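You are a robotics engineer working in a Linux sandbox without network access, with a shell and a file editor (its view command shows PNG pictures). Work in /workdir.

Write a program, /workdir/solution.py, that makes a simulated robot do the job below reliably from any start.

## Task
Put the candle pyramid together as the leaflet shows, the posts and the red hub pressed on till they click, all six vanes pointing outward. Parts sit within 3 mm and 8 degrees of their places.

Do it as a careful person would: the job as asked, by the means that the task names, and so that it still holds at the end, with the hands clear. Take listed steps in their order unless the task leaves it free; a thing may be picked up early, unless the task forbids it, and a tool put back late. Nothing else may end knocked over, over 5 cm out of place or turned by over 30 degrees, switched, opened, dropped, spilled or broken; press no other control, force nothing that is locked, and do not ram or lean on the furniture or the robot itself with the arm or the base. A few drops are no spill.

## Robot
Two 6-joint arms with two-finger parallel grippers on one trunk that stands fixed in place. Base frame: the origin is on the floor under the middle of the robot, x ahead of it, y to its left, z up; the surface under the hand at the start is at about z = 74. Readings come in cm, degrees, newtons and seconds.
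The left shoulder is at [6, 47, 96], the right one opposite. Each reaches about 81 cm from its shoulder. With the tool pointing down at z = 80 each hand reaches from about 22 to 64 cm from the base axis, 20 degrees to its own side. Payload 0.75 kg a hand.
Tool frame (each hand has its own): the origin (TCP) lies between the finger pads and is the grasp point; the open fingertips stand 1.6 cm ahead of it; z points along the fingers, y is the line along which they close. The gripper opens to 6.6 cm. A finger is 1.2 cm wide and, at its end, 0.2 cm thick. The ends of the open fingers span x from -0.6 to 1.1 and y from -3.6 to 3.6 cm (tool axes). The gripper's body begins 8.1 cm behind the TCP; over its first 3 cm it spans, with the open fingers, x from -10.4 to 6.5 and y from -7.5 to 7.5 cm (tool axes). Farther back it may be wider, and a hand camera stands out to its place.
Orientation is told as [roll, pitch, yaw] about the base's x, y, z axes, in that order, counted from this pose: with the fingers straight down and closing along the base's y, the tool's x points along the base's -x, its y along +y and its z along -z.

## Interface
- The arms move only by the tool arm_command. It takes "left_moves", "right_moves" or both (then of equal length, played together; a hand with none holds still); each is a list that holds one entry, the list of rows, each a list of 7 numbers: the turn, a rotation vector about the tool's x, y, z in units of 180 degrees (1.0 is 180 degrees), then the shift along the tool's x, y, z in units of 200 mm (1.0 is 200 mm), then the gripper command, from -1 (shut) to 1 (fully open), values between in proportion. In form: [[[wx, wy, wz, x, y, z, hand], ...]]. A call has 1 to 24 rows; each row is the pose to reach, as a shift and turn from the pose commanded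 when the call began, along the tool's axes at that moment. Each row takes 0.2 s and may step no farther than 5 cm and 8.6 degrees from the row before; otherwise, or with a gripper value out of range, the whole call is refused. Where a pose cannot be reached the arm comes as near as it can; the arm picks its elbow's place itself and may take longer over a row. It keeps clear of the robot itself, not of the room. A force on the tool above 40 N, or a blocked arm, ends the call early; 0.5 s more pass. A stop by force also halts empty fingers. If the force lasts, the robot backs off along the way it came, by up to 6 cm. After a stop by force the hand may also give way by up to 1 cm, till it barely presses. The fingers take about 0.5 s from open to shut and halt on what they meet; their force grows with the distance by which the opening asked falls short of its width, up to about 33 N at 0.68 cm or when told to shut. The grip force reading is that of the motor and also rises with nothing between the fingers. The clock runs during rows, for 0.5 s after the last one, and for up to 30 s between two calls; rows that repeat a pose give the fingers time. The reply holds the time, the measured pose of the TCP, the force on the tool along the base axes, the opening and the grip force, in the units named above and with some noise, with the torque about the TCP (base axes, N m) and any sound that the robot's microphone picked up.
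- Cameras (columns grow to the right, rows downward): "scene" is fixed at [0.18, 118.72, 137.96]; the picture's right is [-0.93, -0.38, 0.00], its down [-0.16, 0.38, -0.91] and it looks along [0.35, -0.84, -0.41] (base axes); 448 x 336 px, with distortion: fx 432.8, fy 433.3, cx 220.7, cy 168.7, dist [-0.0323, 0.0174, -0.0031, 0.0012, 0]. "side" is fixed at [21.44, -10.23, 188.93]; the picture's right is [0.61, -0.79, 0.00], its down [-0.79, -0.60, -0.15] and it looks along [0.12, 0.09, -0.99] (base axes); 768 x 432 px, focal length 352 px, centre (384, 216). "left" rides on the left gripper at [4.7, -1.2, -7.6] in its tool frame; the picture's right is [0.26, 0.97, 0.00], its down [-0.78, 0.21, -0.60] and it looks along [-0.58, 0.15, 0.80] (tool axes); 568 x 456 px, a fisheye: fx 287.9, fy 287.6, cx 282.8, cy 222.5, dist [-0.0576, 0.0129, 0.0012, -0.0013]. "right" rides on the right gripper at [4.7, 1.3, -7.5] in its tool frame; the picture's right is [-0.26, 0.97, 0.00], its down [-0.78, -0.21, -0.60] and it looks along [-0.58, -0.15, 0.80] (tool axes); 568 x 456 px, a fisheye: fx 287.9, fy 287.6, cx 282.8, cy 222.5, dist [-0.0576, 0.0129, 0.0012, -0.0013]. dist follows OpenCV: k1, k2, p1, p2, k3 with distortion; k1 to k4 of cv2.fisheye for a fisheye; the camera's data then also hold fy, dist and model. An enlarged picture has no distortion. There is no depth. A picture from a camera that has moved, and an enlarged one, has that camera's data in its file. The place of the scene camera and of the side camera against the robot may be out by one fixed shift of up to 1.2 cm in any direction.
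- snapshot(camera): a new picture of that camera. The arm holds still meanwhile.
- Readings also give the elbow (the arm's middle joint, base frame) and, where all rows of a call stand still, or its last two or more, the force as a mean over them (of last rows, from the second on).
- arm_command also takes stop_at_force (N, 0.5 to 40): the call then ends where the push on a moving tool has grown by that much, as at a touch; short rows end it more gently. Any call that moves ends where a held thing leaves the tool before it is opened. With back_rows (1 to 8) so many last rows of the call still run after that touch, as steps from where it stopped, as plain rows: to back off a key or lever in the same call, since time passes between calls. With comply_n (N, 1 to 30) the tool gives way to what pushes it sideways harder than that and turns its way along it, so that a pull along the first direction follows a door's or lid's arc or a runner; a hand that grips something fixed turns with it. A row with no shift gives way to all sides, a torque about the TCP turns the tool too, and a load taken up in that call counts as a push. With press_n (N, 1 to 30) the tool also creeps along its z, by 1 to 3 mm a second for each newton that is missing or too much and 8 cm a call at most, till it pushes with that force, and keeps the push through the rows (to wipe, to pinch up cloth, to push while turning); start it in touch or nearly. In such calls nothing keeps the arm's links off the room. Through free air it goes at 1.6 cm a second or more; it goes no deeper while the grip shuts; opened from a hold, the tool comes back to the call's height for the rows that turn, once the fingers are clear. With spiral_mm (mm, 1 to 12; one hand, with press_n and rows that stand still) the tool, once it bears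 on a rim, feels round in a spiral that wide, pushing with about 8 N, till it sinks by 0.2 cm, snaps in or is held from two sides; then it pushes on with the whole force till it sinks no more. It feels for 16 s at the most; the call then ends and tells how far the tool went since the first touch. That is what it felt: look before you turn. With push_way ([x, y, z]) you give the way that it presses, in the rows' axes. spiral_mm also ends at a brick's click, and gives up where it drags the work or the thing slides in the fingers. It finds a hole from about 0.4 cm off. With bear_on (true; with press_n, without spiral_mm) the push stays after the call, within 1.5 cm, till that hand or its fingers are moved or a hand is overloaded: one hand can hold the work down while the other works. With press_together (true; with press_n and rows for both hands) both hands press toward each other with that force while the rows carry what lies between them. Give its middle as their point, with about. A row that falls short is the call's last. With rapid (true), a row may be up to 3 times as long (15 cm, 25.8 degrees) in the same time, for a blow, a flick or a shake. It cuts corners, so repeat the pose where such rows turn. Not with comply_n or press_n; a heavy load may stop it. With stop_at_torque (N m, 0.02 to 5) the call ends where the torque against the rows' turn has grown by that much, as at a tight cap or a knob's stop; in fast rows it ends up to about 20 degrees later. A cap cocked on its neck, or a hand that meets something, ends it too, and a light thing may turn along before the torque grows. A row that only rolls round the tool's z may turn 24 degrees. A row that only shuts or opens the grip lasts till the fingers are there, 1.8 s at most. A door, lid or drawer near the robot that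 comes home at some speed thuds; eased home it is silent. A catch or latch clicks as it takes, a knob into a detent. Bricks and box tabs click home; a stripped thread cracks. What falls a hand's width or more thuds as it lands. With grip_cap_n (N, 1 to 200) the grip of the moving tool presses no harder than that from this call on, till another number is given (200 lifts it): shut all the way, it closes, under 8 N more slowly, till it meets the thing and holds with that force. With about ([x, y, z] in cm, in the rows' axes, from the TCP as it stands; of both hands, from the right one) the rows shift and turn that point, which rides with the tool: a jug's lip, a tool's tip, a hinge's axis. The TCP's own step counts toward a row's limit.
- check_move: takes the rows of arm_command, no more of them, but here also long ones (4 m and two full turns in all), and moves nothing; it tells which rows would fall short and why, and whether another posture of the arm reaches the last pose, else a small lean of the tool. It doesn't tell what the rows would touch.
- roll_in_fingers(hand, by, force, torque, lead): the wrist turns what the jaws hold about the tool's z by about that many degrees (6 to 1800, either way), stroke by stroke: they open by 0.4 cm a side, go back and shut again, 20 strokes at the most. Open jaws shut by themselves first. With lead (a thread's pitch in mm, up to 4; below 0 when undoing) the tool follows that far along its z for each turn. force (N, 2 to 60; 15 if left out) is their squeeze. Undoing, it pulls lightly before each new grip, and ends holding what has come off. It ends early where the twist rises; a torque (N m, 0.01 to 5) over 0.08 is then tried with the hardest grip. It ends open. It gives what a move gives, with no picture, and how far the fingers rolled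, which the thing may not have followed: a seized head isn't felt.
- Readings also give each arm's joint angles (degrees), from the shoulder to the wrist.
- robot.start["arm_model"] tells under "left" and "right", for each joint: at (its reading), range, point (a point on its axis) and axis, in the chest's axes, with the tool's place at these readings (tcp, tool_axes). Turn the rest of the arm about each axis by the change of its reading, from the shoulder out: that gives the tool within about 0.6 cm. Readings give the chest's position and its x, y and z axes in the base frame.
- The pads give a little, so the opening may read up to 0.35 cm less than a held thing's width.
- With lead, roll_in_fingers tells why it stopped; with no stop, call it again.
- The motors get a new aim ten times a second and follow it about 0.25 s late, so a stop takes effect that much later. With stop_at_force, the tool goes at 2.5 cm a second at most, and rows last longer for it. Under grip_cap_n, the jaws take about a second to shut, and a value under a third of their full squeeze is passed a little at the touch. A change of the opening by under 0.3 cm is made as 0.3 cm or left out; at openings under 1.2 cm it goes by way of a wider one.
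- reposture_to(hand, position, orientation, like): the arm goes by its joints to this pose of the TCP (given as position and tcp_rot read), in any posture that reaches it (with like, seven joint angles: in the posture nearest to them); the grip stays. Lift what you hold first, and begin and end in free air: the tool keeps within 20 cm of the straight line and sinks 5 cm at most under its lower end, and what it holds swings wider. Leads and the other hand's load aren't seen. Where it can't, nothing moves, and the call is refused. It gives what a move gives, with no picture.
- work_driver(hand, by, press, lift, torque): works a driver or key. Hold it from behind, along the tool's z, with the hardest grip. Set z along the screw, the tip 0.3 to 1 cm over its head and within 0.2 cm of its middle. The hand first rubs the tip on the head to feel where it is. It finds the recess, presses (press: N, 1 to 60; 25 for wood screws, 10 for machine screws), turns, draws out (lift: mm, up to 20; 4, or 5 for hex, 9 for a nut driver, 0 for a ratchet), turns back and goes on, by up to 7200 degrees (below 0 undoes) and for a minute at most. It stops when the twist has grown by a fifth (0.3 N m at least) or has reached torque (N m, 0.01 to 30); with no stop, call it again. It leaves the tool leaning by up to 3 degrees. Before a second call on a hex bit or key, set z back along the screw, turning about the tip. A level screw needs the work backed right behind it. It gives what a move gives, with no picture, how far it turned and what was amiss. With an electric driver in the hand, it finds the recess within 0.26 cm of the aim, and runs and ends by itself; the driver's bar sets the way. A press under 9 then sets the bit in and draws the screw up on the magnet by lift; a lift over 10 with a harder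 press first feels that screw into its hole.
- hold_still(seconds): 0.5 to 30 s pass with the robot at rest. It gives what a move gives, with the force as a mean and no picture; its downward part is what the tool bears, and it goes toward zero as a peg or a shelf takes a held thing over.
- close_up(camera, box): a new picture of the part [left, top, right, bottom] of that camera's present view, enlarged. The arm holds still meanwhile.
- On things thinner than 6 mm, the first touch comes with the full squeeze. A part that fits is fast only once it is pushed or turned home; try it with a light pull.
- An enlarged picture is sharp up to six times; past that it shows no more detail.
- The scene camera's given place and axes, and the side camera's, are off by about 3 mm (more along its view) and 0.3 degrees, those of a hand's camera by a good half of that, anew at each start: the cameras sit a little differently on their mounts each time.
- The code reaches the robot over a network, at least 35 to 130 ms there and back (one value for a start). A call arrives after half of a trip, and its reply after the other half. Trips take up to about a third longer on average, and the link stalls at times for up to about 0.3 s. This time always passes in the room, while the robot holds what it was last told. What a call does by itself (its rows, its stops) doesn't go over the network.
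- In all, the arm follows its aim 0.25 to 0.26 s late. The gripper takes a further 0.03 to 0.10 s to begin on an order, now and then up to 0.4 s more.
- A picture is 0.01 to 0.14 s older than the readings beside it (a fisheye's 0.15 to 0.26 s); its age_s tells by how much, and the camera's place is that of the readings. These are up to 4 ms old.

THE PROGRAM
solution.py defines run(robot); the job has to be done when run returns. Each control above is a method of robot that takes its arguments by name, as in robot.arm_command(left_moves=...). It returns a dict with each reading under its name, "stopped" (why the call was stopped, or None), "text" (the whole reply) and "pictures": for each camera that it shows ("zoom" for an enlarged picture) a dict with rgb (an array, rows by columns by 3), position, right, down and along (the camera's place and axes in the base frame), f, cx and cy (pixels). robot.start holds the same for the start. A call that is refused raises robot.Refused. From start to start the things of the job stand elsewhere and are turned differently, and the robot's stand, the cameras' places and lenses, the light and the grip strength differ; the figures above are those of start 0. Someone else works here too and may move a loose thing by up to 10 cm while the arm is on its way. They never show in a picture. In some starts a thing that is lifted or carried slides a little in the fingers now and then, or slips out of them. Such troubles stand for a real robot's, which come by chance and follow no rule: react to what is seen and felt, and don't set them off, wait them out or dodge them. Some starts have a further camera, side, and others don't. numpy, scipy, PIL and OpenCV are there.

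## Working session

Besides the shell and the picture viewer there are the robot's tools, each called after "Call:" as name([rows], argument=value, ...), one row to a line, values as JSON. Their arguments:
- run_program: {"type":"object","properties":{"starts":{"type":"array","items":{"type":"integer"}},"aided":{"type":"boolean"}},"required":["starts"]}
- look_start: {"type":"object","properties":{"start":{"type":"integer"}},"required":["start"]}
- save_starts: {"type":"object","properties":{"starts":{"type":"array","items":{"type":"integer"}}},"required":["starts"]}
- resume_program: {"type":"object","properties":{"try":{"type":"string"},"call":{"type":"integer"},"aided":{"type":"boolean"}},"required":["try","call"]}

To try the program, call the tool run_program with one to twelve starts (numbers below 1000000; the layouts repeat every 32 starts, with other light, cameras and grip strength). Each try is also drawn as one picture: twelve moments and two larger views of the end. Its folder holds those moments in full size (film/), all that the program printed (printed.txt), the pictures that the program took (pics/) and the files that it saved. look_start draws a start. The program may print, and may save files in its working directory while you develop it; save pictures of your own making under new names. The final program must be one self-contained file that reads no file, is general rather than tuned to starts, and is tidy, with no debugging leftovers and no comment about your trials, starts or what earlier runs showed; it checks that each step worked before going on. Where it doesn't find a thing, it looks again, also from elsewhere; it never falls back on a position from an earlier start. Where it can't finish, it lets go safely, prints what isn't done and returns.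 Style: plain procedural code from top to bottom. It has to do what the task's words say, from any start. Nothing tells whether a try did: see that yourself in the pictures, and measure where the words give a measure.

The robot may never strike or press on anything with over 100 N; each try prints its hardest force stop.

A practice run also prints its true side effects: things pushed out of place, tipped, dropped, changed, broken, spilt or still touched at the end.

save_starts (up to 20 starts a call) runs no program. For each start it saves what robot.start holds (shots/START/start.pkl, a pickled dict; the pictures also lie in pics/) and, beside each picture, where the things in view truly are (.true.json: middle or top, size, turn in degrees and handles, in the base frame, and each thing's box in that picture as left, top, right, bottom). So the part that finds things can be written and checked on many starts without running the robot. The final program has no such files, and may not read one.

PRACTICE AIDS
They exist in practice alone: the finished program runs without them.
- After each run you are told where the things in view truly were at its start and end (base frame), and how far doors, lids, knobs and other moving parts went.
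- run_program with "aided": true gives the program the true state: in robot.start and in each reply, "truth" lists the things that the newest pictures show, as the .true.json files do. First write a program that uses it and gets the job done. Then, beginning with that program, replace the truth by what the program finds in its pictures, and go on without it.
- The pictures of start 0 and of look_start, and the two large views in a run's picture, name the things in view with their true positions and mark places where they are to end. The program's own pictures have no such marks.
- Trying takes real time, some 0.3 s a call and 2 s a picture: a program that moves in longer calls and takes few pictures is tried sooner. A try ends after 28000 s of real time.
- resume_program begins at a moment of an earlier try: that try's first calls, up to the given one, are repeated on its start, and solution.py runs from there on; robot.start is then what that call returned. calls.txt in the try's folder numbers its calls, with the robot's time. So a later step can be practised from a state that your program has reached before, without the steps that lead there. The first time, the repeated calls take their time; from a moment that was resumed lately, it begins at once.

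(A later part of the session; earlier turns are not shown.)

```bash
cd /workdir; cat src/h_plan.py src/h2_ways.py src/i_see.py src/j_act.py
```

```text
# ------------------------------------------------------------ choosing grasps

def pinches(point, closing, toward, leans, width, cost=0.0, depth=0.0, final=True):
    """Grasps on a point that lies depth ahead of the TCP, leaning about the closing line.

    pose is the tool in the part's frame as it comes, shut as it holds; a final grasp can put the part in."""
    grasps = []
    for lean in leans:
        z = turn(lean * np.asarray(closing)) @ toward
        for y in (closing, -closing):
            x = np.cross(y, z)
            T = frame(point - depth * z - 0.1 * x, np.stack([x, y, z], 1))
            grasps.append(Record(pose=T, shut=T, width=width, cost=cost + 0.8 * (x[2] > 0.2), final=final))
    return grasps


def upright_pinches(spots, leans):
    return [g for height, width, cost, depth in spots for g in pinches(height * EZ, EY, -EZ, leans, width, cost, depth)]


def askew(grasps, point, angles):
    """The grasps, and the same turned about the part's x; the fingers set the part right as they shut."""
    return grasps + [Record(**{**vars(g), "pose": nudged(g.pose, np.r_[a * EX, ORIGIN], point), "cost": g.cost + 0.4,
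                               "width": g.width + 0.6}) for g in grasps for a in angles]


def vane_pinches():
    """On the head's sides, for putting it in; on the peg, the head's length or the blade, for picking it up."""
    grasps = pinches(1.05 * EZ, EY, -EZ, range(-60, 61, 15), 1.2, 0, 0.8)
    grasps += pinches(-0.65 * EZ, EX, EZ, range(-135, 136, 15), 0.66, 1.0, 1.3, False)
    grasps += askew(pinches(0.38 * EZ, EZ, EX, [*range(30, 151, 15), *range(-150, -29, 15)], 3.2, 0.5, 1.3, False),
                    0.38 * EZ, (-11, 11))
    for along, out in ((4.8, 0.4), (6.8, 1.0)):
        for sign in (1, -1):
            point = along * EX + 1.18 * EZ - sign * out * PITCH[:3, 1]
            grasps += askew(pinches(point, PITCH[:3, 2], sign * PITCH[:3, 1], sign * np.arange(-40, 81, 20), 0.25, 0.3, 0.6,
                                    False), point, (-20, 20))
    return grasps


LEANS = (0, 15, 25, 35, 45, 55, 65, 75, 85, 95, 110, 130, 150, 180)
GRASPS = {
    "turntable": upright_pinches([(13.5, 0.5, 0, 0), (10, 0.5, 0.2, 0), (3.6, 1.6, 1, 0.8)], LEANS),
    "tree": upright_pinches([(2.7, 2.3, 0, 0), (2.7, 2.3, 0.6, 0.9), (4.1, 1.7, 1, 0.7)], LEANS),
    "post": upright_pinches([(9.3, 1.6, 0, 0), (6.5, 1.6, 0, 0), (12.4, 1.8, 0.6, 0), (4.3, 1.6, 0.5, 0),
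                             (9.3, 1.6, 1, 1.0), (4.3, 1.6, 1.2, 1.0), (12.4, 1.8, 1.4, 0.9)], LEANS),
    "crown": [g for along in (3.3, 5) for g in pinches(along * EX + 0.55 * EZ, EY, -EZ, range(-180, 180, 10), 2.4, 0, 1.3)],
    "hub": upright_pinches([(2.35, 2.2, 0, 0.9)], LEANS[:7]),
    "vane": vane_pinches(),
    "candle": upright_pinches([(4.6, 1.35, 0, 0), (4.8, 1.35, 0.7, 1.1), (1.3, 1.35, 1.2, 1.1)], LEANS),
}
HANDLES = {"turntable": upright_pinches([(13.5, 0.5, 0, 0), (10, 0.5, 0.2, 0)], LEANS[:9]),
           "hub": upright_pinches([(3.95, 1.3, 0, 1.1)], LEANS[:9]),
           "base": upright_pinches([(1.05, 2.1, 0, 1.2)], LEANS[:7])}
SPINS = {"base": 15, "turntable": 15, "tree": 15, "post": 15, "crown": 120, "hub": 15, "vane": 360, "candle": 10}
HOVER = {"turntable": 2.4, "tree": 2.0, "post": 2.4, "crown": 6.3, "hub": 2.2, "vane": 2.2, "candle": 2.5}
CLICKING = ("post", "hub")
BACK = 5.0


def spins(kind):
    return np.array([spin(a * EZ) for a in range(0, 360, SPINS[kind])])


def open_span(width, room=2.0):
    return min(width + room, FULL_OPENING)


def backed(T, distance):
    return shifted(T, -distance * T[:3, 2])


def stance_cost(room, arm, q, span, rise):
    """What it costs in nearness to things to come in along the fingers to q, and to rise from there."""
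    T, cost = links(arm.shoulder, q)[2], 0.0
    for pose, wanted in ((T, 0.7), (backed(T, BACK / 2), 1.2), (backed(T, BACK), 1.8), (shifted(T, rise * EZ), 1.2)):
        near = nearest_posture(arm, pose, q)
        if near is None or abs(near - q).max() > 45 or abs(near[4]) < 8 or near[2] < 18:
            return np.inf
        least = arm_gap(room, arm, near, span)
        if least < 0.03:
            return np.inf
        cost += 1.5 * max(1 - least / wanted, 0) ** 2
    return cost


def push_cost(arm, poses):
    """What it costs that a push with a leaning tool twists the soft wrist."""
    lean, out = HAND_LENGTH * poses[:, :2, 2], unit(poses[:, :2, 3] - arm.shoulder[:2])
    return 0.07 * abs((lean * out).sum(1)) + 0.25 * abs((lean * out[:, ::-1] * [1, -1]).sum(1))


def best_stance(room, arm, poses, span, rise, limit=np.inf, pushing=False):
    """The cheapest of the tool poses, with its posture and cost."""
    q, strain = easiest_postures(arm.shoulder, poses)
    strain = strain + pushing * push_cost(arm, poses)
    best = Record(cost=np.inf)
    for k in np.argsort(strain):
        if strain[k] + 0.05 >= min(best.cost, limit):
            break
        cost = strain[k] + stance_cost(room, arm, q[k], span, rise)
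        if cost < best.cost:
            best = Record(cost=cost, pose=poses[k], q=q[k], index=k)
    return best


for kind, grasps in GRASPS.items():
    grasps[:] = [g for g in grasps if all(
        gap(hand_solid(round(open_span(g.width, 1.2), 1)), backed(g.pose, back), SOLIDS[kind].cloud) > 0.1
        for back in (0, 1.5, 3))]


# ------------------------------------------------- planning a part's way to its seat

HAND_OVER_COST = 3.0
MEETING_SPOTS = np.array([(x, y, z) for x in (31, 38) for y in (-12, 0, 12) for z in (90, 98, 107)], float)
MEETINGS = np.array([frame(MEETING_SPOTS[k % len(MEETING_SPOTS)], R)
                     for k, R in enumerate(Rotation.random(6000, random_state=0).as_matrix())])


def new_search(world, part, seats):
    """What the planning for one part keeps at hand."""
    carrier = pose_of(first_of(world, STEPS[part.kind].parent))
    spots = np.array([seat @ turned_by for seat in seats for turned_by in spins(part.kind)])
    search = Record(world=world, kind=part.kind, spots=spots, goals=carrier @ spots, room=room_of(world, [part]), known={})
    search.least = {arm: np.array([easiest_postures(arm.shoulder, search.goals @ g.shut)[1].min() if g.final else np.inf
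                                   for g in GRASPS[part.kind]]) for arm in world.arms.values()}
    return search


def way_in(search, arm, hold):
    """How an arm can put the part into a seat as it holds it."""
    if not hold.final:
        return Record(cost=np.inf)
    stance = best_stance(search.room, arm, search.goals @ hold.shut, open_span(hold.width, 1), HOVER[search.kind],
                         pushing=search.kind in CLICKING)
    seat = search.spots[stance.index] if stance.cost < np.inf else None
    return Record(cost=stance.cost, last_cost=stance.cost, act="place", stance=stance, seat=seat)


def hands_apart(first, second):
    """Whether two hands on one part keep clear of each other as one comes and the other goes."""
    for staying, moving in ((first, second), (second, first)):
        cloud = apply(staying.shut, hand_solid(round(staying.width, 1)).cloud)
        hand = hand_solid(round(open_span(moving.width), 1))
        if any(gap(hand, backed(moving.shut, back), cloud) < 0.7 for back in (0, BACK / 2, BACK)):
            return False
    return True


def meeting(search, giver, hold, grasp, limit):
    """The postures of both arms for a hand-over."""
    taker = other_arm(search.world, giver)
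    poses = MEETINGS @ frame(-MIDDLES[search.kind])
    (giving, first), (taking, second) = (easiest_postures(a.shoulder, poses @ g.shut)
                                         for a, g in ((giver, hold), (taker, grasp)))
    costs = 0.5 * (first + second) + (MEETINGS[:, 2, 3] - 90) / 40
    for k in np.argsort(costs)[:40]:
        if costs[k] >= limit:
            break
        sides = ((giver, giving[k], hold, taker, taking[k]), (taker, taking[k], grasp, giver, giving[k]))
        if all(stance_cost(search.room, arm, q, FULL_OPENING, 0) == 0
               and arm_gap(Record(cloud=arm_cloud(other, beside, 0), table=0), arm, q, g.width) > 0.3
               for arm, q, g, other, beside in sides):
            if body_gap(search.room, SOLIDS[search.kind], poses[k]) > 2:
                return Record(cost=costs[k], giving=giving[k], taking=taking[k])
    return Record(cost=np.inf)


def way_on(search, arm, hold, passes, limit=np.inf):
    """The cheapest way from a hold to a seat, with up to so many hand-overs."""
    key = arm, hold.source, passes
    if key in search.known and (search.known[key][0].cost < np.inf or search.known[key][1] >= limit):
        return search.known[key][0]
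    best, other = way_in(search, arm, hold), other_arm(search.world, arm)
    if passes:
        grasps, turns = GRASPS[search.kind], spins(search.kind)[::max(1, 45 // SPINS[search.kind])]
        least = np.minimum(search.least[other], HAND_OVER_COST + search.least[arm].min() if passes > 1 else np.inf)
        facing = np.array([g.shut[:3, 2] for g in grasps]) @ (hold.shut[:3, 2] @ turns[:, :3, :3]).T
        efforts = HAND_OVER_COST + np.array([g.cost + 9 * (g.shut is not g.pose) for g in grasps])[:, None] + 0.4 * facing
        bounds = efforts + least[:, None]
        for k, t in zip(*np.unravel_index(np.argsort(bounds, None), bounds.shape)):
            allowed = min(best.cost - 0.5, limit, 16)
            if bounds[k, t] >= allowed:
                break
            grasp = turned_grasp(grasps[k], turns[t])
            if hands_apart(hold, grasp):
                rest = way_on(search, other, grasp, passes - 1, allowed - efforts[k, t])
                if efforts[k, t] + rest.cost < allowed:
                    place = meeting(search, arm, hold, grasp, allowed - efforts[k, t] - rest.cost)
                    if place.cost < np.inf:
                        best = Record(cost=efforts[k, t] + rest.cost + place.cost, last_cost=rest.last_cost, act="pass",
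                                      grasp=grasp, meeting=place)
    search.known[key] = best, limit
    return best


def turned_grasp(grasp, turned_by):
    return Record(pose=turned_by @ grasp.pose, shut=turned_by @ grasp.shut, width=grasp.width, final=grasp.final,
                  source=grasp)


def way_up(search, part, limit=np.inf):
    """The cheapest way for a loose part; it begins with picking it up."""
    turns, options = spins(part.kind), []
    for arm in search.world.arms.values():
        passed = HAND_OVER_COST + min(search.least[other_arm(search.world, arm)].min(),
                                      HAND_OVER_COST + search.least[arm].min())
        poses = part.pose @ turns @ np.array([g.pose for g in GRASPS[part.kind]])[:, None]
        strains = easiest_postures(arm.shoulder, poses)[1].min(1)
        for grasp, strain, least, tools in zip(GRASPS[part.kind], strains, search.least[arm], poses):
            effort = grasp.cost + part.spoiled.get((arm.side, id(grasp)), 0)
            options.append((effort + strain + min(least, passed), effort, min(least, passed), arm, grasp, tools))
    best = Record(cost=np.inf)
    for bound, effort, least, arm, grasp, tools in sorted(options, key=lambda option: option[0]):
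        allowed = min(best.cost - 0.2, limit)
        if bound >= allowed:
            break
        stance = best_stance(search.room, arm, tools, open_span(grasp.width), 3, allowed - effort - least)
        if effort + stance.cost + least < allowed:
            grasp = turned_grasp(grasp, turns[stance.index])
            rest = way_on(search, arm, grasp, 2, allowed - effort - stance.cost)
            if effort + stance.cost + rest.cost < allowed:
                best = Record(cost=effort + stance.cost + rest.cost, last_cost=rest.last_cost, act="pick", arm=arm,
                              grasp=grasp, stance=stance)
    return best


# ------------------------------------------------------- seeing known parts

SYMMETRY = {"base": 120, "turntable": 120, "crown": 120, "hub": 60}
ROUND = ("turntable", "tree", "post", "hub", "candle")
HOLD_SLACK = (3, 10, 3, 0.4, 0.15, 0.4)


def blockers(world, views, shown):
    """The pieces of the hands and of other things that may hide the shown parts from the views."""
    things = [(hand_solid(round(arm.opening, 1)), arm.pose, 2 if any(v.arm is arm for v in views) else None)
              for arm in world.arms.values()]
    things += [(SOLIDS[p.kind], pose_of(p), None) for p in world.parts if p not in shown]
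    target, pieces = corners_of(*shown), [np.zeros((0, SIDES + 4, 4))]
    for body, T, count in things:
        for view in views:
            box, pixels = project(view, target), project(view, apply(T, body.corners))
            if np.all(pixels.max(0) > box.min(0) - 20) and np.all(pixels.min(0) < box.max(0) + 20):
                pieces.append(body.planes[:count] @ inv(T))
                break
    return np.concatenate(pieces)


def corners_of(*parts):
    return np.vstack([apply(pose_of(part), SOLIDS[part.kind].corners) for part in parts])


def look_at(arm, *parts):
    return look(arm, corners_of(*parts), 25)


def best_spin(views, S, T, others, widest):
    """T turned about its z to where the holes, and whatever else is not round, fit best."""
    radial = abs((S.edges[:, :2] * S.edges[:, 3:5]).sum(1)) > 0.02 * norm(S.edges[:, :2], axis=1)
    marks = shape([S.edges[radial]], [S.flanks[norm(S.flanks[:, :2], axis=1) > 1]], S.pieces)
    angles = np.arange(-widest, widest + 1, 10)
    tries = [fit(views, [guess(marks, T @ spin(a * EZ), (0.1, 0.1, 8, 0.03, 0.03, 0.03), ORIGIN, others, T[:3, :3])], (11, 4))
             for a in angles]
    return tries[np.argmax([(t.agree - 0.4).sum() - abs(a) / 60 for t, a in zip(tries, angles)])].pose


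def guess_for(world, views, part, slack):
    """A part in its believed pose, with those that stand on it."""
    standing = [p for p in world.parts if p.parent is part and p.kind != "hub"]
    S = joined(SHAPES[part.kind], *[placed(SHAPES[p.kind], p.seat) for p in standing])
    axes = part.holder.pose[:3, :3] if part.holder else np.eye(3)
    return guess(S, pose_of(part), slack, MIDDLES[part.kind], blockers(world, views, [part] + standing), axes)


def restarted(g, T):
    return Record(**{**vars(g), "pose": T, "expected": T})


def refit(world, views, part, slack, search=0.0, widest=0):
    """Fits a part near its believed pose. It may lie as far off as search, and be turned about its z by widest."""
    best = fit(views, [guess_for(world, views, part, slack)])
    if search:
        start = slide(views[0], best.shape, best.expected, search, best.others)
        if norm(apply(start, best.pivot) - apply(best.pose, best.pivot)) > 0.1:
            found = fit(views, [restarted(best, start)])
            best = found if found.score > best.score + 0.02 else best
    if widest:
        widest = widest if riders(world, part) else min(widest, SYMMETRY[part.kind] // 2)
        start = best_spin(views, best.shape, best.pose, best.others, widest)
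        if norm(turn_of(inv(start) @ best.pose)) > 2:
            best = fit(views, [restarted(best, start)], (8, 5, 3, 2))
    best.sure = best.score > 0.25 and best.count > 20
    return best


def see_hold(world, arm, views):
    """Measures how the part lies in the fingers, where it may have swung round. Returns whether it was seen."""
    best = refit(world, views, arm.load, HOLD_SLACK, 0.8)
    if best.score < 0.4:
        for swung in (15, -15, 30, -30, 45, -45, 60, -60, 75, -75, 90, -90):
            start = nudged(best.expected, np.r_[swung * arm.pose[:3, 1], ORIGIN], apply(arm.pose, 0.5 * EZ))
            found = fit(views, [restarted(best, start)])
            if found.score > max(best.score + 0.1, 0.4) and found.count > 40:
                best, found.sure = found, True
    if best.sure:
        arm.load.grip = inv(arm.pose) @ best.pose
    return best.sure


def believe(world, part, T):
    """Takes over a part's pose as seen; a seated part moves or turns what it sits on."""
    if part.holder:
        part.grip = inv(part.holder.pose) @ T
    elif is_loose(part):
        part.pose = T
    else:
        base, old = first_of(world, "base"), pose_of(part)
        base.pose = shifted(base.pose, (T - old)[:3, 3] * [1, 1, 0])
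        turn_in_mind(world, part, turn_of(inv(old) @ T)[2])


def turn_in_mind(world, part, by):
    if part.kind == "base":
        part.pose = part.pose @ spin(by * EZ)
    else:
        first_of(world, "turntable").seat = first_of(world, "turntable").seat @ spin(by * EZ)


def motion_of(kind, old, new):
    """What takes a part from the old pose to the new, leaving out a round part's turn about its axis."""
    R = align(old[:3, 2], new[:3, 2]) if kind in ROUND else new[:3, :3] @ old[:3, :3].T
    return frame(new[:3, 3] - R @ old[:3, 3], R)


# ------------------------------------------------------------- getting around

SIGHT = unit([-0.26, 0, 0.96])
VIEW_TURNS = np.array([tool_turn(tilt, heading, roll) for heading in range(-180, 180, 12)
                       for roll, tilts in ((0, (-10, 5, 20, 35, 50, 62)), (180, (20, 35, 50, 65, 80))) for tilt in tilts])


def go(world, arm, goal, span=None):
    """Takes the arm round everything to a posture. Where the wrist is straight, it goes by its joints."""
    span = arm.span if span is None else span
    width = arm.opening if arm.load else max(span, arm.opening)
    path = next(filter(None, (route(world, arm, goal, width, margin) for margin in (2.0, 1.3, 0.7))), None)
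    if path is None:
        other = other_arm(world, arm)
        return not other.load and not is_parked(other) and goal is not arm.rest and park(world, other) and go(world, arm, goal, span)
    pending = []
    for a, b in zip([arm.q, *path], path):
        steps = np.linspace(a, b, 60)
        straight = np.flatnonzero(abs(steps[:, 4]) < 8)
        if len(straight):
            entry, way_out = steps[max(straight[0] - 1, 0)], steps[min(straight[-1] + 1, 59)]
            if straight[0] and follow(arm, pending + [entry], rest=0, span=span):
                return False
            for q in np.linspace(entry, way_out, int(travel(arm, entry, way_out) / 15) + 2)[1:]:
                anchor(arm, q)
            pending = []
        pending.append(b)
    return not follow(arm, pending, span=span)


def glide(arm, T, pace=1.5, **options):
    """Moves the tool straight to T."""
    path = straight_path(arm, arm.q, T)
    return "out of reach" if path is None else follow(arm, path, pace, **options)


def is_parked(arm):
    return travel(arm, arm.q, arm.rest) < 3


def park(world, arm):
    return is_parked(arm) or go(world, arm, arm.rest)


def make_way(world, arm, q):
    """Parks the other arm if it is idle and near to the posture q of this one."""
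    other = other_arm(world, arm)
    apart = cKDTree(arm_cloud(other, other.q, 0)[::8]).query(arm_cloud(arm, q, 0)[::8])[0].min()
    if apart < 10 and not other.load:
        park(world, other)


def viewpoint(world, arm, points, dip, distances=(17, 21, 27), shown=()):
    """A posture from which the arm's camera sees the points, looking down by about dip."""
    focus, room = points.mean(0), room_for(world, arm)
    sights = np.tile(VIEW_TURNS @ SIGHT, (len(distances), 1))
    eyes = focus - sights * np.repeat(distances, len(VIEW_TURNS))[:, None]
    poses = np.tile(np.eye(4), (len(eyes), 1, 1))
    poses[:, :3, :3] = np.tile(VIEW_TURNS, (len(distances), 1, 1))
    poses[:, :3, 3] = eyes - poses[:, :3, :3] @ arm.mount[:3, 3]
    q, costs = easiest_postures(arm.shoulder, poses)
    costs = 0.5 * costs + norm(eyes - focus, axis=1) / 8 + ((np.degrees(np.arcsin(-sights[:, 2])) - dip) / 14) ** 2
    costs += np.nan_to_num(norm(q - arm.q, axis=1)) / 200
    other = other_arm(world, arm)
    pieces = np.concatenate([hand_solid(round(other.opening, 1)).planes @ inv(other.pose)]
                            + [SOLIDS[p.kind].planes @ inv(pose_of(p)) for p in world.parts if p not in shown])
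    ahead = Record(table=room.table, cloud=apply(shifted(other.pose, -4 * EZ), hand_solid(3).cloud).astype(np.float32))
    best, goal = np.inf, None
    for k in np.argsort(costs):
        if costs[k] >= best:
            break
        cost = costs[k] + 6 * hidden(points, eyes[k], pieces).mean()
        if cost < best and min(arm_gap(r, arm, q[k], FULL_OPENING, arm.load) for r in (room, ahead)) > 2.4:
            best, goal = cost, q[k]
    return goal


def watch(world, arm, points, dip, distances=(17, 21, 27), shown=()):
    """Takes an arm to where its camera sees the points."""
    goal = viewpoint(world, arm, points, dip, distances, shown)
    return goal is not None and go(world, arm, goal, None if arm.load else FULL_OPENING)
```

```bash
cd /workdir; cat src/k_do.py src/l_place.py src/m_job.py; cat v/dev.py v/run13.py; cat build.py py
```

```text
# ------------------------------------------------------ gripping and handing over

EMPTY = 0.04


def settle(arm, point, tolerance=0.15):
    for _ in range(3):
        if norm(point - arm.pose[:3, 3]) > tolerance:
            steer(arm, arm.pose[:3, 3], point - arm.pose[:3, 3], weights=(1, 1, 1))


def reach_for(world, arm, part, grasp, q):
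    """Brings the open fingers round a part, by sight.

    Returns None, or its pose as this hand sees it: without and with a round part's turn about its axis."""
    T, start, views = links(arm.shoulder, q)[2], pose_of(part), []
    make_way(world, arm, q)
    if not go(world, arm, nearest_posture(arm, backed(T, BACK), q), open_span(grasp.width)):
        return None
    slack = (4, 4, 4, 0.6, 0.6, 0.6) if part.holder else (4, 4, 6, 1, 1, 0.3)
    for back, search, widest in ((1.8, 2.5, 60 * (part.kind in SYMMETRY)), (0, 0, 0)):
        views.append(look_at(arm, part))
        found = refit(world, views, part, slack, search, widest)
        if not found.sure:
            part.lost = True
            return None
        believe(world, part, found.pose)
        goal = motion_of(part.kind, start, found.pose) @ T
        if norm(goal[:3, 3] - T[:3, 3]) > 2 or norm(turn_of(inv(T) @ goal)) > 20:
            return None
        if glide(arm, backed(goal, back), 0.8 + back / 3):
            return None
    settle(arm, goal[:3, 3])
    return motion_of(part.kind, start, found.pose) @ start, found.pose


def shut_on(arm, grasp, seen):
    """Shuts the fingers. Returns where that leaves the part in them, or None if they are empty."""
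    set_fingers(arm, 0, 5)
    if arm.opening < max(0.6 * grasp.width - 0.75, EMPTY):
        return None
    plain, grip = inv(grasp.shut) @ grasp.pose @ inv(arm.pose) @ np.array(seen)
    return shifted(grip, -(plain @ grasp.shut)[1, 3] * EY)


def take_hold(arm, part, grasp, grip):
    part.holder, part.grip, part.grasp, arm.load = arm, grip, grasp, part


def let_go(arm):
    """Opens the fingers a little and draws them back."""
    set_fingers(arm, open_span(max(arm.opening, 0.3), 1.4), 4)
    for back in (BACK, BACK / 2):
        if glide(arm, backed(arm.pose, back), 1.0) != "out of reach":
            break


def still_held(world, arm):
    """Checks by the opening and by sight that the hand has its part, and how."""
    part = arm.load
    seen = see_hold(world, arm, [look_at(arm, part)])
    if arm.opening < (EMPTY if part.grasp.width < 1 else 0.3) and not (seen and part.kind == "vane"):
        part.pose, part.holder, part.lost, arm.load = pose_of(part), None, True, None
    return arm.load is part


def pick(world, part, way):
    arm, grasp = way.arm, way.grasp
    seen = reach_for(world, arm, part, grasp, way.stance.q)
    if seen is None:
        return False
    grip = shut_on(arm, grasp, seen)
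    if grip is None:
        part.lost = True
        let_go(arm)
        return False
    take_hold(arm, part, grasp, grip)
    glide(arm, shifted(arm.pose, 3.5 * EZ), 1.0, free=False)
    return True


def hand_over(world, part, way):
    giver, taker = part.holder, other_arm(world, part.holder)
    make_way(world, giver, way.meeting.giving)
    if not go(world, giver, way.meeting.giving):
        return False
    seen = reach_for(world, taker, part, way.grasp, way.meeting.taking)
    if seen is None:
        return False
    grip = shut_on(taker, way.grasp, seen)
    if grip is None:
        let_go(taker)
        return False
    giver.load = None
    take_hold(taker, part, way.grasp, grip)
    let_go(giver)
    return True


def hold_of(part):
    """The grasp as it is by the last measurement."""
    G = inv(part.grip)
    return Record(pose=G, shut=G, width=max(part.holder.opening, 0.2) + 0.2, final=part.grasp.final, source=None)


# ---------------------------------------------------------- putting a part in

def landmark(world, kind):
    """What shows where a seat is. The shaft is too thin for that, but it stands in the middle of the base."""
    return first_of(world, "base" if kind == "hub" else STEPS[kind].parent)


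def seat_pose(world, kind, seat, mark_pose=None):
    T = pose_of(first_of(world, STEPS[kind].parent)) @ seat
    return T if mark_pose is None else mark_pose @ inv(pose_of(landmark(world, kind))) @ T


def look_at_seat(world, arm, part):
    return look(arm, np.vstack([corners_of(landmark(world, part.kind)),
                                apply(pose_of(part), [ORIGIN, 1.5 * MIDDLES[part.kind]])]), 20)


def see_seat(world, part, seat, arms, widest):
    """Sees a held part and its seat together. Returns the pose that it is to take as its hand reckons, or None."""
    mark, slack = landmark(world, part.kind), (0.8, 0.8, 6, 0.5, 0.5, 0.4)
    views = [look_at_seat(world, arm, part) for arm in arms]
    found = refit(world, views[-1:], mark, slack, 2.0, widest * (mark.kind != "base"))
    if not found.sure:
        mark.lost = True
        return None
    believe(world, mark, found.pose)
    below, above = guess_for(world, views, mark, slack), guess_for(world, views, part, HOLD_SLACK)
    fit(views, [below, above], view_slack=(1, 1, 1, 0.3, 0.3, 0.3))
    if above.score < 0.2:
        return None
    part.grip = inv(part.holder.pose) @ above.pose
    return motion_of(part.kind, above.pose, seat_pose(world, part.kind, seat, below.pose)) @ above.pose


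def see_amiss(world, part, seat, arm):
    """Sees how a part lies in its seat; under load the hand is not where it reads. Returns it and the seat, or None."""
    views, mark = [look_at_seat(world, arm, part)], landmark(world, part.kind)
    below = refit(world, views, mark, (3, 3, 6, 1, 1, 1), 2.0)
    above = refit(world, views, part, HOLD_SLACK if part.holder is arm else (5, 5, 5, 0.6, 0.6, 0.6), 1.2)
    if not below.sure or not above.sure:
        return None
    return above.pose, motion_of(part.kind, above.pose, seat_pose(world, part.kind, seat, below.pose)) @ above.pose


def tip_of(kind):
    """The point of a part that enters first."""
    return -STEPS[kind].depth * EZ * (kind not in ("crown", "hub", "candle"))


def step_to(part, goal, height, free=True):
    """Steers the part's tip to a height over its place. Returns what is then amiss."""
    tip = tip_of(part.kind)
    aim = apply(goal, tip + height * EZ)
    steer(part.holder, apply(pose_of(part), tip), aim - apply(pose_of(part), tip), free)
    return apply(pose_of(part), tip) - aim


def lower_in(part, goal):
    """Brings the tip close over its hole, and then half a centimetre into it."""
    depth = STEPS[part.kind].depth
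    for height in (depth + 0.5, depth + 0.25):
        miss = step_to(part, goal, height)
    for _ in range(4):
        if norm(miss[:2]) > (0.05 if part.kind in ("vane", "hub") else 0.08) or miss[2] > 0.2:
            miss = step_to(part, goal, depth + 0.15)
    step_to(part, goal, depth - 0.15, False)
    if 0.05 < step_to(part, goal, depth - 0.55, False)[2] < 0.45:
        step_to(part, goal, depth - 0.8, False)


def hover(part, goal, height, free=True):
    return glide(part.holder, goal @ frame(height * EZ) @ inv(part.grip), 0.7, free=free)


def call_helper(world, part, seat, arms):
    """Takes the other hand's camera to where it sees the part go in."""
    helper, depth = other_arm(world, part.holder), STEPS[part.kind].depth
    around_tip = [polar(0.9, a, z) for a in (0, 120, 240) for z in (depth + 0.1, depth + 0.8)] + tip_of(part.kind)
    if watch(world, helper, apply(seat_pose(world, part.kind, seat), around_tip), 15 if part.kind == "hub" else 28, shown=[part]):
        arms.append(helper)


def enter(world, part, seat, arms):
    """Tries till the part's tip is seen to be in its hole. Returns the pose that it is to take, or None."""
    kind, depth = part.kind, STEPS[part.kind].depth
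    for attempt in range(6):
        if len(arms) == 1 and (kind in ("hub", "vane") or attempt == 2):
            call_helper(world, part, seat, arms)
        goal = see_seat(world, part, seat, arms, 180 if attempt == 0 else 10)
        if goal is not None and attempt == 0:
            goal = None if hover(part, goal, HOVER[kind]) else see_seat(world, part, seat, arms, 0)
        if goal is not None and kind == "crown":
            for height in np.arange(pose_of(part)[2, 3] - goal[2, 3] - 0.5, 2.3, -0.5):
                step_to(part, goal, height)
            goal = see_seat(world, part, seat, arms, 0)
        if goal is None:
            return None
        lower_in(part, goal)
        seen = see_amiss(world, part, seat, arms[-1])
        if seen and (apply(seen[0], tip_of(kind)) - apply(seen[1], tip_of(kind)))[2] < depth - 0.35:
            return goal
        if part.holder.opening < EMPTY or hover(part, goal, depth + 1.1, False):
            return None
    return None


def press_home(world, part, arm, seat, watcher):
    """Pushes harder and harder till it clicks. Returns whether it did.

    The hub is kept in the middle by sight: a shaft that leans on the crown would lever the posts out."""
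    start, clicks, aside, point = arm.q, arm.clicks, np.zeros(3), arm.pose[:3, 3]
    foot = np.r_[pose_of(part)[:2, 3], point[2]]
    for force in range(5, 30, 3):
        if push_down(arm, start, foot, force, aside) or arm.clicks != clicks or norm(arm.pose[:3, 3] - point) > 2.5:
            break
        seen = part.kind == "hub" and see_amiss(world, part, seat, watcher)
        if seen:
            aside = np.clip(aside - (seen[0] - seen[1])[:3, 3] * [1, 1, 0], -1.2, 1.2)
    clicked = arm.clicks > clicks
    push_down(arm, np.r_[arm.q[:3], start[3:]], foot, 0)
    return clicked


def place(world, part, way):
    """Puts the held part in, presses it home, lets go and checks how it sits."""
    arm, kind = part.holder, part.kind
    make_way(world, arm, way.stance.q)
    above = (nearest_posture(arm, shifted(way.stance.pose, (HOVER[kind] + more) * EZ), way.stance.q) for more in (1.3, 0))
    if not go(world, arm, next(q for q in above if q is not None)):
        return False
    arms = [arm]
    goal = enter(world, part, way.seat, arms)
    if goal is None:
        if arm.pose[2, 3] < way.stance.pose[2, 3] + HOVER[kind]:
            glide(arm, shifted(arm.pose, HOVER[kind] * EZ), 0.7, free=False)
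        return False
    for height in (0.25, 0.05) if kind in CLICKING else (0.2, -0.05, -0.25):
        step_to(part, goal, height, False)
    home = kind not in CLICKING or any(press_home(world, part, arm, way.seat, arms[-1]) for _ in range(2))
    part.seat = way.seat @ spin(turn_of(inv(seat_pose(world, kind, way.seat)) @ goal)[2] * (kind in ROUND) * EZ)
    part.parent, part.holder, arm.load = first_of(world, STEPS[kind].parent), None, None
    let_go(arm)
    return sits_well(world, part, arms[-1], 0.3 if home else 0.1)


def sits_well(world, part, arm, highest):
    """Looks at a part that was put in. One that is not home counts as loose again."""
    seen = see_amiss(world, part, part.seat, arm)
    if seen:
        off = inv(seen[1]) @ seen[0]
        if norm(off[:2, 3]) < 0.45 and off[2, 3] < highest and angle(off[:3, 2], EZ) < 7:
            return True
    part.pose, part.parent, part.lost = seen[0] if seen else pose_of(part), None, not seen
    return False


# ------------------------------------------------- turning the rotor or the base

def arc(part, T, by):
    """The tool's poses as it turns a part about its upright axis."""
    return [nudged(T, np.r_[a * EZ, ORIGIN], pose_of(part)[:3, 3]) for a in np.linspace(0, by, int(abs(by) / 4) + 2)[1:]]


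def arc_path(arm, part, q, by):
    path = [q]
    for T in arc(part, links(arm.shoulder, q)[2], by):
        path.append(nearest_posture(arm, T, path[-1]))
        if path[-1] is None or abs(path[-1] - path[-2]).max() > 20 or abs(path[-1][4]) < 10:
            return None
    return path[1:]


def way_round(world, part, by):
    """The hand and the grasp with which to turn a part."""
    rotor = part if part.kind == "base" else first_of(world, "turntable")
    room, still = room_of(world), room_of(world, [rotor] + riders(world, rotor))
    spots = [s @ t for s in (ring(8.8, 0, 3, 60) if part.kind == "base" else [np.eye(4)]) for t in spins(part.kind)]
    grasps = [turned_grasp(g, spot) for g in HANDLES[part.kind] for spot in spots]
    starts = pose_of(part) @ np.array([g.pose for g in grasps])
    ends = nudged(np.eye(4), np.r_[by * EZ, ORIGIN], pose_of(part)[:3, 3]) @ starts
    best = Record(cost=np.inf)
    for arm in [arm for arm in world.arms.values() if not arm.load]:
        q, costs = easiest_postures(arm.shoulder, starts)
        costs = costs + easiest_postures(arm.shoulder, ends)[1] + [g.source.cost for g in grasps]
        for k in np.argsort(costs):
            if costs[k] >= best.cost:
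                break
            span, path = open_span(grasps[k].width), arc_path(arm, part, q[k], by)
            if path and all(arm_gap(still, arm, step, span) > 0.8 for step in path[::2]):
                cost = costs[k] + stance_cost(room, arm, q[k], span, 0) + stance_cost(still, arm, path[-1], span, 0)
                if cost < best.cost:
                    best = Record(cost=cost, arm=arm, grasp=grasps[k], q=q[k], by=by)
    return best


def swing(world, part, by):
    """Turns the base, the turntable or the hub by that much, or by as much of it as one stroke allows."""
    ways = [way_round(world, part, stroke) for stroke in {by, *np.clip(by, [-70, -45, -25], [70, 45, 25])}]
    way = min(ways, key=lambda w: w.cost - abs(getattr(w, "by", 0)) / 12)
    if np.isinf(way.cost):
        return False
    arm = way.arm
    if reach_for(world, arm, part, way.grasp, way.q) is None:
        return False
    set_fingers(arm, 0, 5)
    path = arc_path(arm, part, arm.q, way.by)
    turned_round = arm.opening > EMPTY and path is not None and not follow(arm, path, 1.5, free=False)
    if turned_round:
        turn_in_mind(world, part, way.by)
    let_go(arm)
    found = refit(world, [look_at(arm, part)], part, (1, 1, 8, 0.6, 0.6, 0.4), 2.0, 60)
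    if found.sure:
        believe(world, part, found.pose)
    return turned_round


# ------------------------------------------------------------------ the job

def seats_to_fill(world, kind):
    """The free seats; of the posts' seats the farthest, since a post is in the way of those behind it."""
    seats, base = free_seats(world, kind), first_of(world, "base")
    return [max(seats, key=lambda seat: (base.pose @ seat)[0, 3])] if kind == "post" else seats


def next_way(world, kind, limit=np.inf):
    """The part to go on with, and what to do with it."""
    best = Record(cost=np.inf, last_cost=np.inf)
    held = [arm.load for arm in world.arms.values() if arm.load]
    for part in held or [p for p in world.parts if p.kind == kind and is_loose(p) and not p.lost]:
        search, allowed = new_search(world, part, seats_to_fill(world, kind)), min(best.cost - 0.3, limit)
        way = way_on(search, part.holder, hold_of(part), 2, allowed) if held else way_up(search, part, allowed)
        if way.cost < allowed:
            best, way.part = way, part
    return best


def better_turn(world, kind, way):
    """By how much to turn the rotor to make the way easier; 0 if it is easy enough as it is."""
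    carrier, best, limit = first_of(world, STEPS[kind].parent), 0, way.cost - 1.5
    if kind in ("tree", "vane") and way.last_cost > 1.2:
        for by in (30, -30, 60, -60, 90, -90, 120, -120, 150, -150, 180):
            turn_in_mind(world, carrier, by)
            cost = next_way(world, kind, limit - abs(by) / 60).cost + abs(by) / 60
            turn_in_mind(world, carrier, -by)
            if cost < limit:
                best, limit = by, cost
    return best


def fit_part(world, kind):
    """Works till one more part of the kind sits in its place. Returns whether it does."""
    missing = len(free_seats(world, kind))
    for _ in range(9):
        for arm in world.arms.values():
            if arm.load:
                still_held(world, arm)
        way = next_way(world, kind)
        by = better_turn(world, kind, way)
        if by:
            swing(world, first_of(world, STEPS[kind].parent), by)
        elif way.cost < np.inf:
            {"pick": pick, "pass": hand_over, "place": place}[way.act](world, way.part, way)
        else:
            return False
        if len(free_seats(world, kind)) < missing:
            return True
    return False
np.set_printoptions(precision=2,suppress=True,linewidth=200)
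import pickle as _pk, time as _tm, os as _os, re as _re
class Trace:
    def __init__(s,robot,n=0): s._r=robot; s.start=robot.start; s.Refused=robot.Refused; s.n=n; s.t=0; s.last=None
    def __getattr__(s,name):
        f=getattr(s._r,name)
        def g(**k):
            s.n+=1; r=f(**k); s.t=r.get('time_s',s.t); s.last=r
            extra=[l for l in r.get('text','').split('\n') if _re.search('click|thud|crack|sound|heard|slid|left the',l)]
            if r.get('stopped') or extra: print('   [%d] %s STOP=%s %s'%(s.n,name,r.get('stopped'),extra))
            return r
        return g
DBG=Record(n=0,moves=[],robot=None)
def say(*a): print('[%d %.0fs]'%(DBG.robot.n,DBG.robot.t),*a,flush=True)
def snap(tag,view,items=()):
    im=np.clip(view.rgb,0,255).astype(np.uint8)[:,:,::-1].copy()
    for S,T in items:
        E=seen_edges(view,S,T,most=1500)
        for p in E.pixels.round().astype(int): im[p[1]:p[1]+2,p[0]:p[0]+1]=(255,60,255)
    DBG.n+=1; cv2.putText(im,'%d %s'%(DBG.n,tag),(4,20),0,0.65,(0,255,255),2); cv2.imwrite('d%03d_%s.jpg'%(DBG.n,tag.split()[0]),im,[1,85])
_follow=follow
def follow(arm,path,*a,**k):
    s=_follow(arm,path,*a,**k)
    if s: say('follow:',s,arm.q-path[-1])
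    return s
_refit=refit
def refit(world,views,part,*a,**k):
    t=_tm.time(); old=pose_of(part); f=_refit(world,views,part,*a,**k); m=MIDDLES[part.kind]
    snap('%s %.2f n%d'%(part.kind,f.score,f.count),views[-1],[(SHAPES[part.kind],f.pose)])
    say('  d%d fit'%DBG.n,part.kind,views[-1].arm.side[0],'%.2f n%d'%(f.score,f.count),'turn',turn_of(f.pose@inv(old)).round(1),'shift',apply(f.pose,m)-apply(old,m),'%.1fs'%(_tm.time()-t))
    return f
_go=go
def go(world,arm,goal,*a,**k):
    r=_go(world,arm,goal,*a,**k)
    if not r: say('go failed',arm.side,arm.q,goal)
    return r
def save(world,name):
    arms=list(world.arms.values()); keep=[(a.robot,a.reply) for a in arms]; r=world.robot
    for a in arms: a.robot=None; a.reply=None
    world.robot=None
    class P(_pk.Pickler):
        def reducer_override(s,o):
            if isinstance(o,Record): return (__import__('argparse').Namespace,(),o.__dict__)
            return NotImplemented
    with open(name+'.pkl','wb') as f: P(f).dump((world,r.n))
    for a,(x,y) in zip(arms,keep): a.robot,a.reply=x,y
    world.robot=r; say('saved',name)
def restore(robot,path):
    class U(_pk.Unpickler):
        def find_class(s,m,n): return Record if n=='Namespace' else super().find_class(m,n)
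    world,n=U(open(path,'rb')).load(); robot=DBG.robot=world.robot=Trace(robot,n)
    for a in world.arms.values(): a.robot=robot; a.__dict__.setdefault('clicks',0); a.reply=robot.start; take_reading(a,robot.start); a.aim=None; a.rest=easiest_postures(a.shoulder, frame([28, 1.05 * a.shoulder[1], 107], DOWN))[0]
    for p in world.parts: p.__dict__.setdefault('spoiled',{}); p.__dict__.setdefault('lost',False)
    return world
def logged(name,fmt):
    f=globals()[name]
    def g(*a,**k):
        t=_tm.time(); r=f(*a,**k); say(name,fmt(r,*a),'(%.0fs)'%(_tm.time()-t)); return r
    globals()[name]=g
def _w(w): return 'cost %.1f last %.1f %s'%(w.cost,w.last_cost,w.act)+(' %s tilt %d w%.1f at %s'%(w.arm.side,angle(w.stance.pose[:3,2],-EZ),w.grasp.width,w.part.pose[:2,3].round()) if w.act=='pick' else ' tilt %d'%angle(w.stance.pose[:3,2],-EZ) if w.act=='place' else '')
for _n in ('pick','hand_over','place'): logged(_n,lambda r,W,p,w:'%s %s %s open %s'%(p.kind,r,_w(w),[a.opening for a in W.arms.values()]))
logged('swing',lambda r,W,p,by:'%s %d %s'%(p.kind,by,r))

def quiet(name,report):
    f=globals()[name]
    def g(world,part,seat,*a,**k):
        global look,refit
        vs=[]; fs=[]; lk,rf=look,refit
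        def look(*a,**k): vs.append(lk(*a,**k)); return vs[-1]
        def refit(*a,**k): fs.append(_refit(*a,**k)); return fs[-1]
        try: r=f(world,part,seat,*a,**k)
        finally: look,refit=lk,rf
        for v in vs: snap(name[4:],v,[(x.shape,x.pose) for x in fs]+([(SHAPES[part.kind],pose_of(part))] if len(fs)==1 else []))
        pair=None if r is None else report(part,r); t=tip_of(part.kind); sc=' '.join('%.2f/%d'%(x.score,x.count) for x in fs)
        if pair: say('  d%d'%DBG.n,name[4:],part.kind,sc,(100*(apply(pair[0],t)-apply(pair[1],t))).round(),turn_of(pair[0]@inv(pair[1])).round(1))
        else: say('  d%d'%DBG.n,name[4:],'NOT SEEN',part.kind,sc)
        return r
    globals()[name]=g
quiet('see_seat',lambda p,r:(pose_of(p),r)); quiet('see_amiss',lambda p,r:r)
_push=push_down
def push_down(arm,start,point,force,aside=ORIGIN):
    r=_push(arm,start,point,force,aside); say('    push',force,(100*aside[:2]).round(),'read',(100*(arm.pose-links(arm.shoulder,start)[2])[:3,3]).round(),(arm.q-start).round(1),np.round(arm.reply.get(arm.side+'_mean force',arm.force),1)); return r
def run(robot):
    W=restore(robot,'/workdir/runs/027_start0/hub0.pkl')
    for kind in ('vane','candle'):
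        while free_seats(W,kind):
            if not fit_part(W,kind): say('FAILED',kind); return
            save(W,'%s%d'%(kind,len(free_seats(W,kind))))
    for a in W.arms.values(): park(W,a)
import glob,sys
def source(upto='zzz'):
    fs=sorted(glob.glob('/workdir/src/*.py'),key=lambda f:f.split('/')[-1].split('_')[0])
    return ''.join(open(f).read() for f in fs if f.split('/')[-1]<upto)
def load(upto='zzz'):
    import types
    m=types.ModuleType('S'); src=source(upto); open('/tmp/S_src.py','w').write(src)
    exec(compile(src,'/tmp/S_src.py','exec'),m.__dict__); sys.modules['S']=m; return m
if __name__=='__main__':
    src=source()
    for f in sys.argv[1:]: src+='\n\n'+open(f).read()
    open('/workdir/solution.py','w').write(src); print(len(src.splitlines()),'lines')
#!/bin/bash
cd /workdir; OMP_NUM_THREADS=1 OPENBLAS_NUM_THREADS=1 PYTHONPATH=$PYTHONPATH:/workdir:/workdir/v exec python3 "$@"
```

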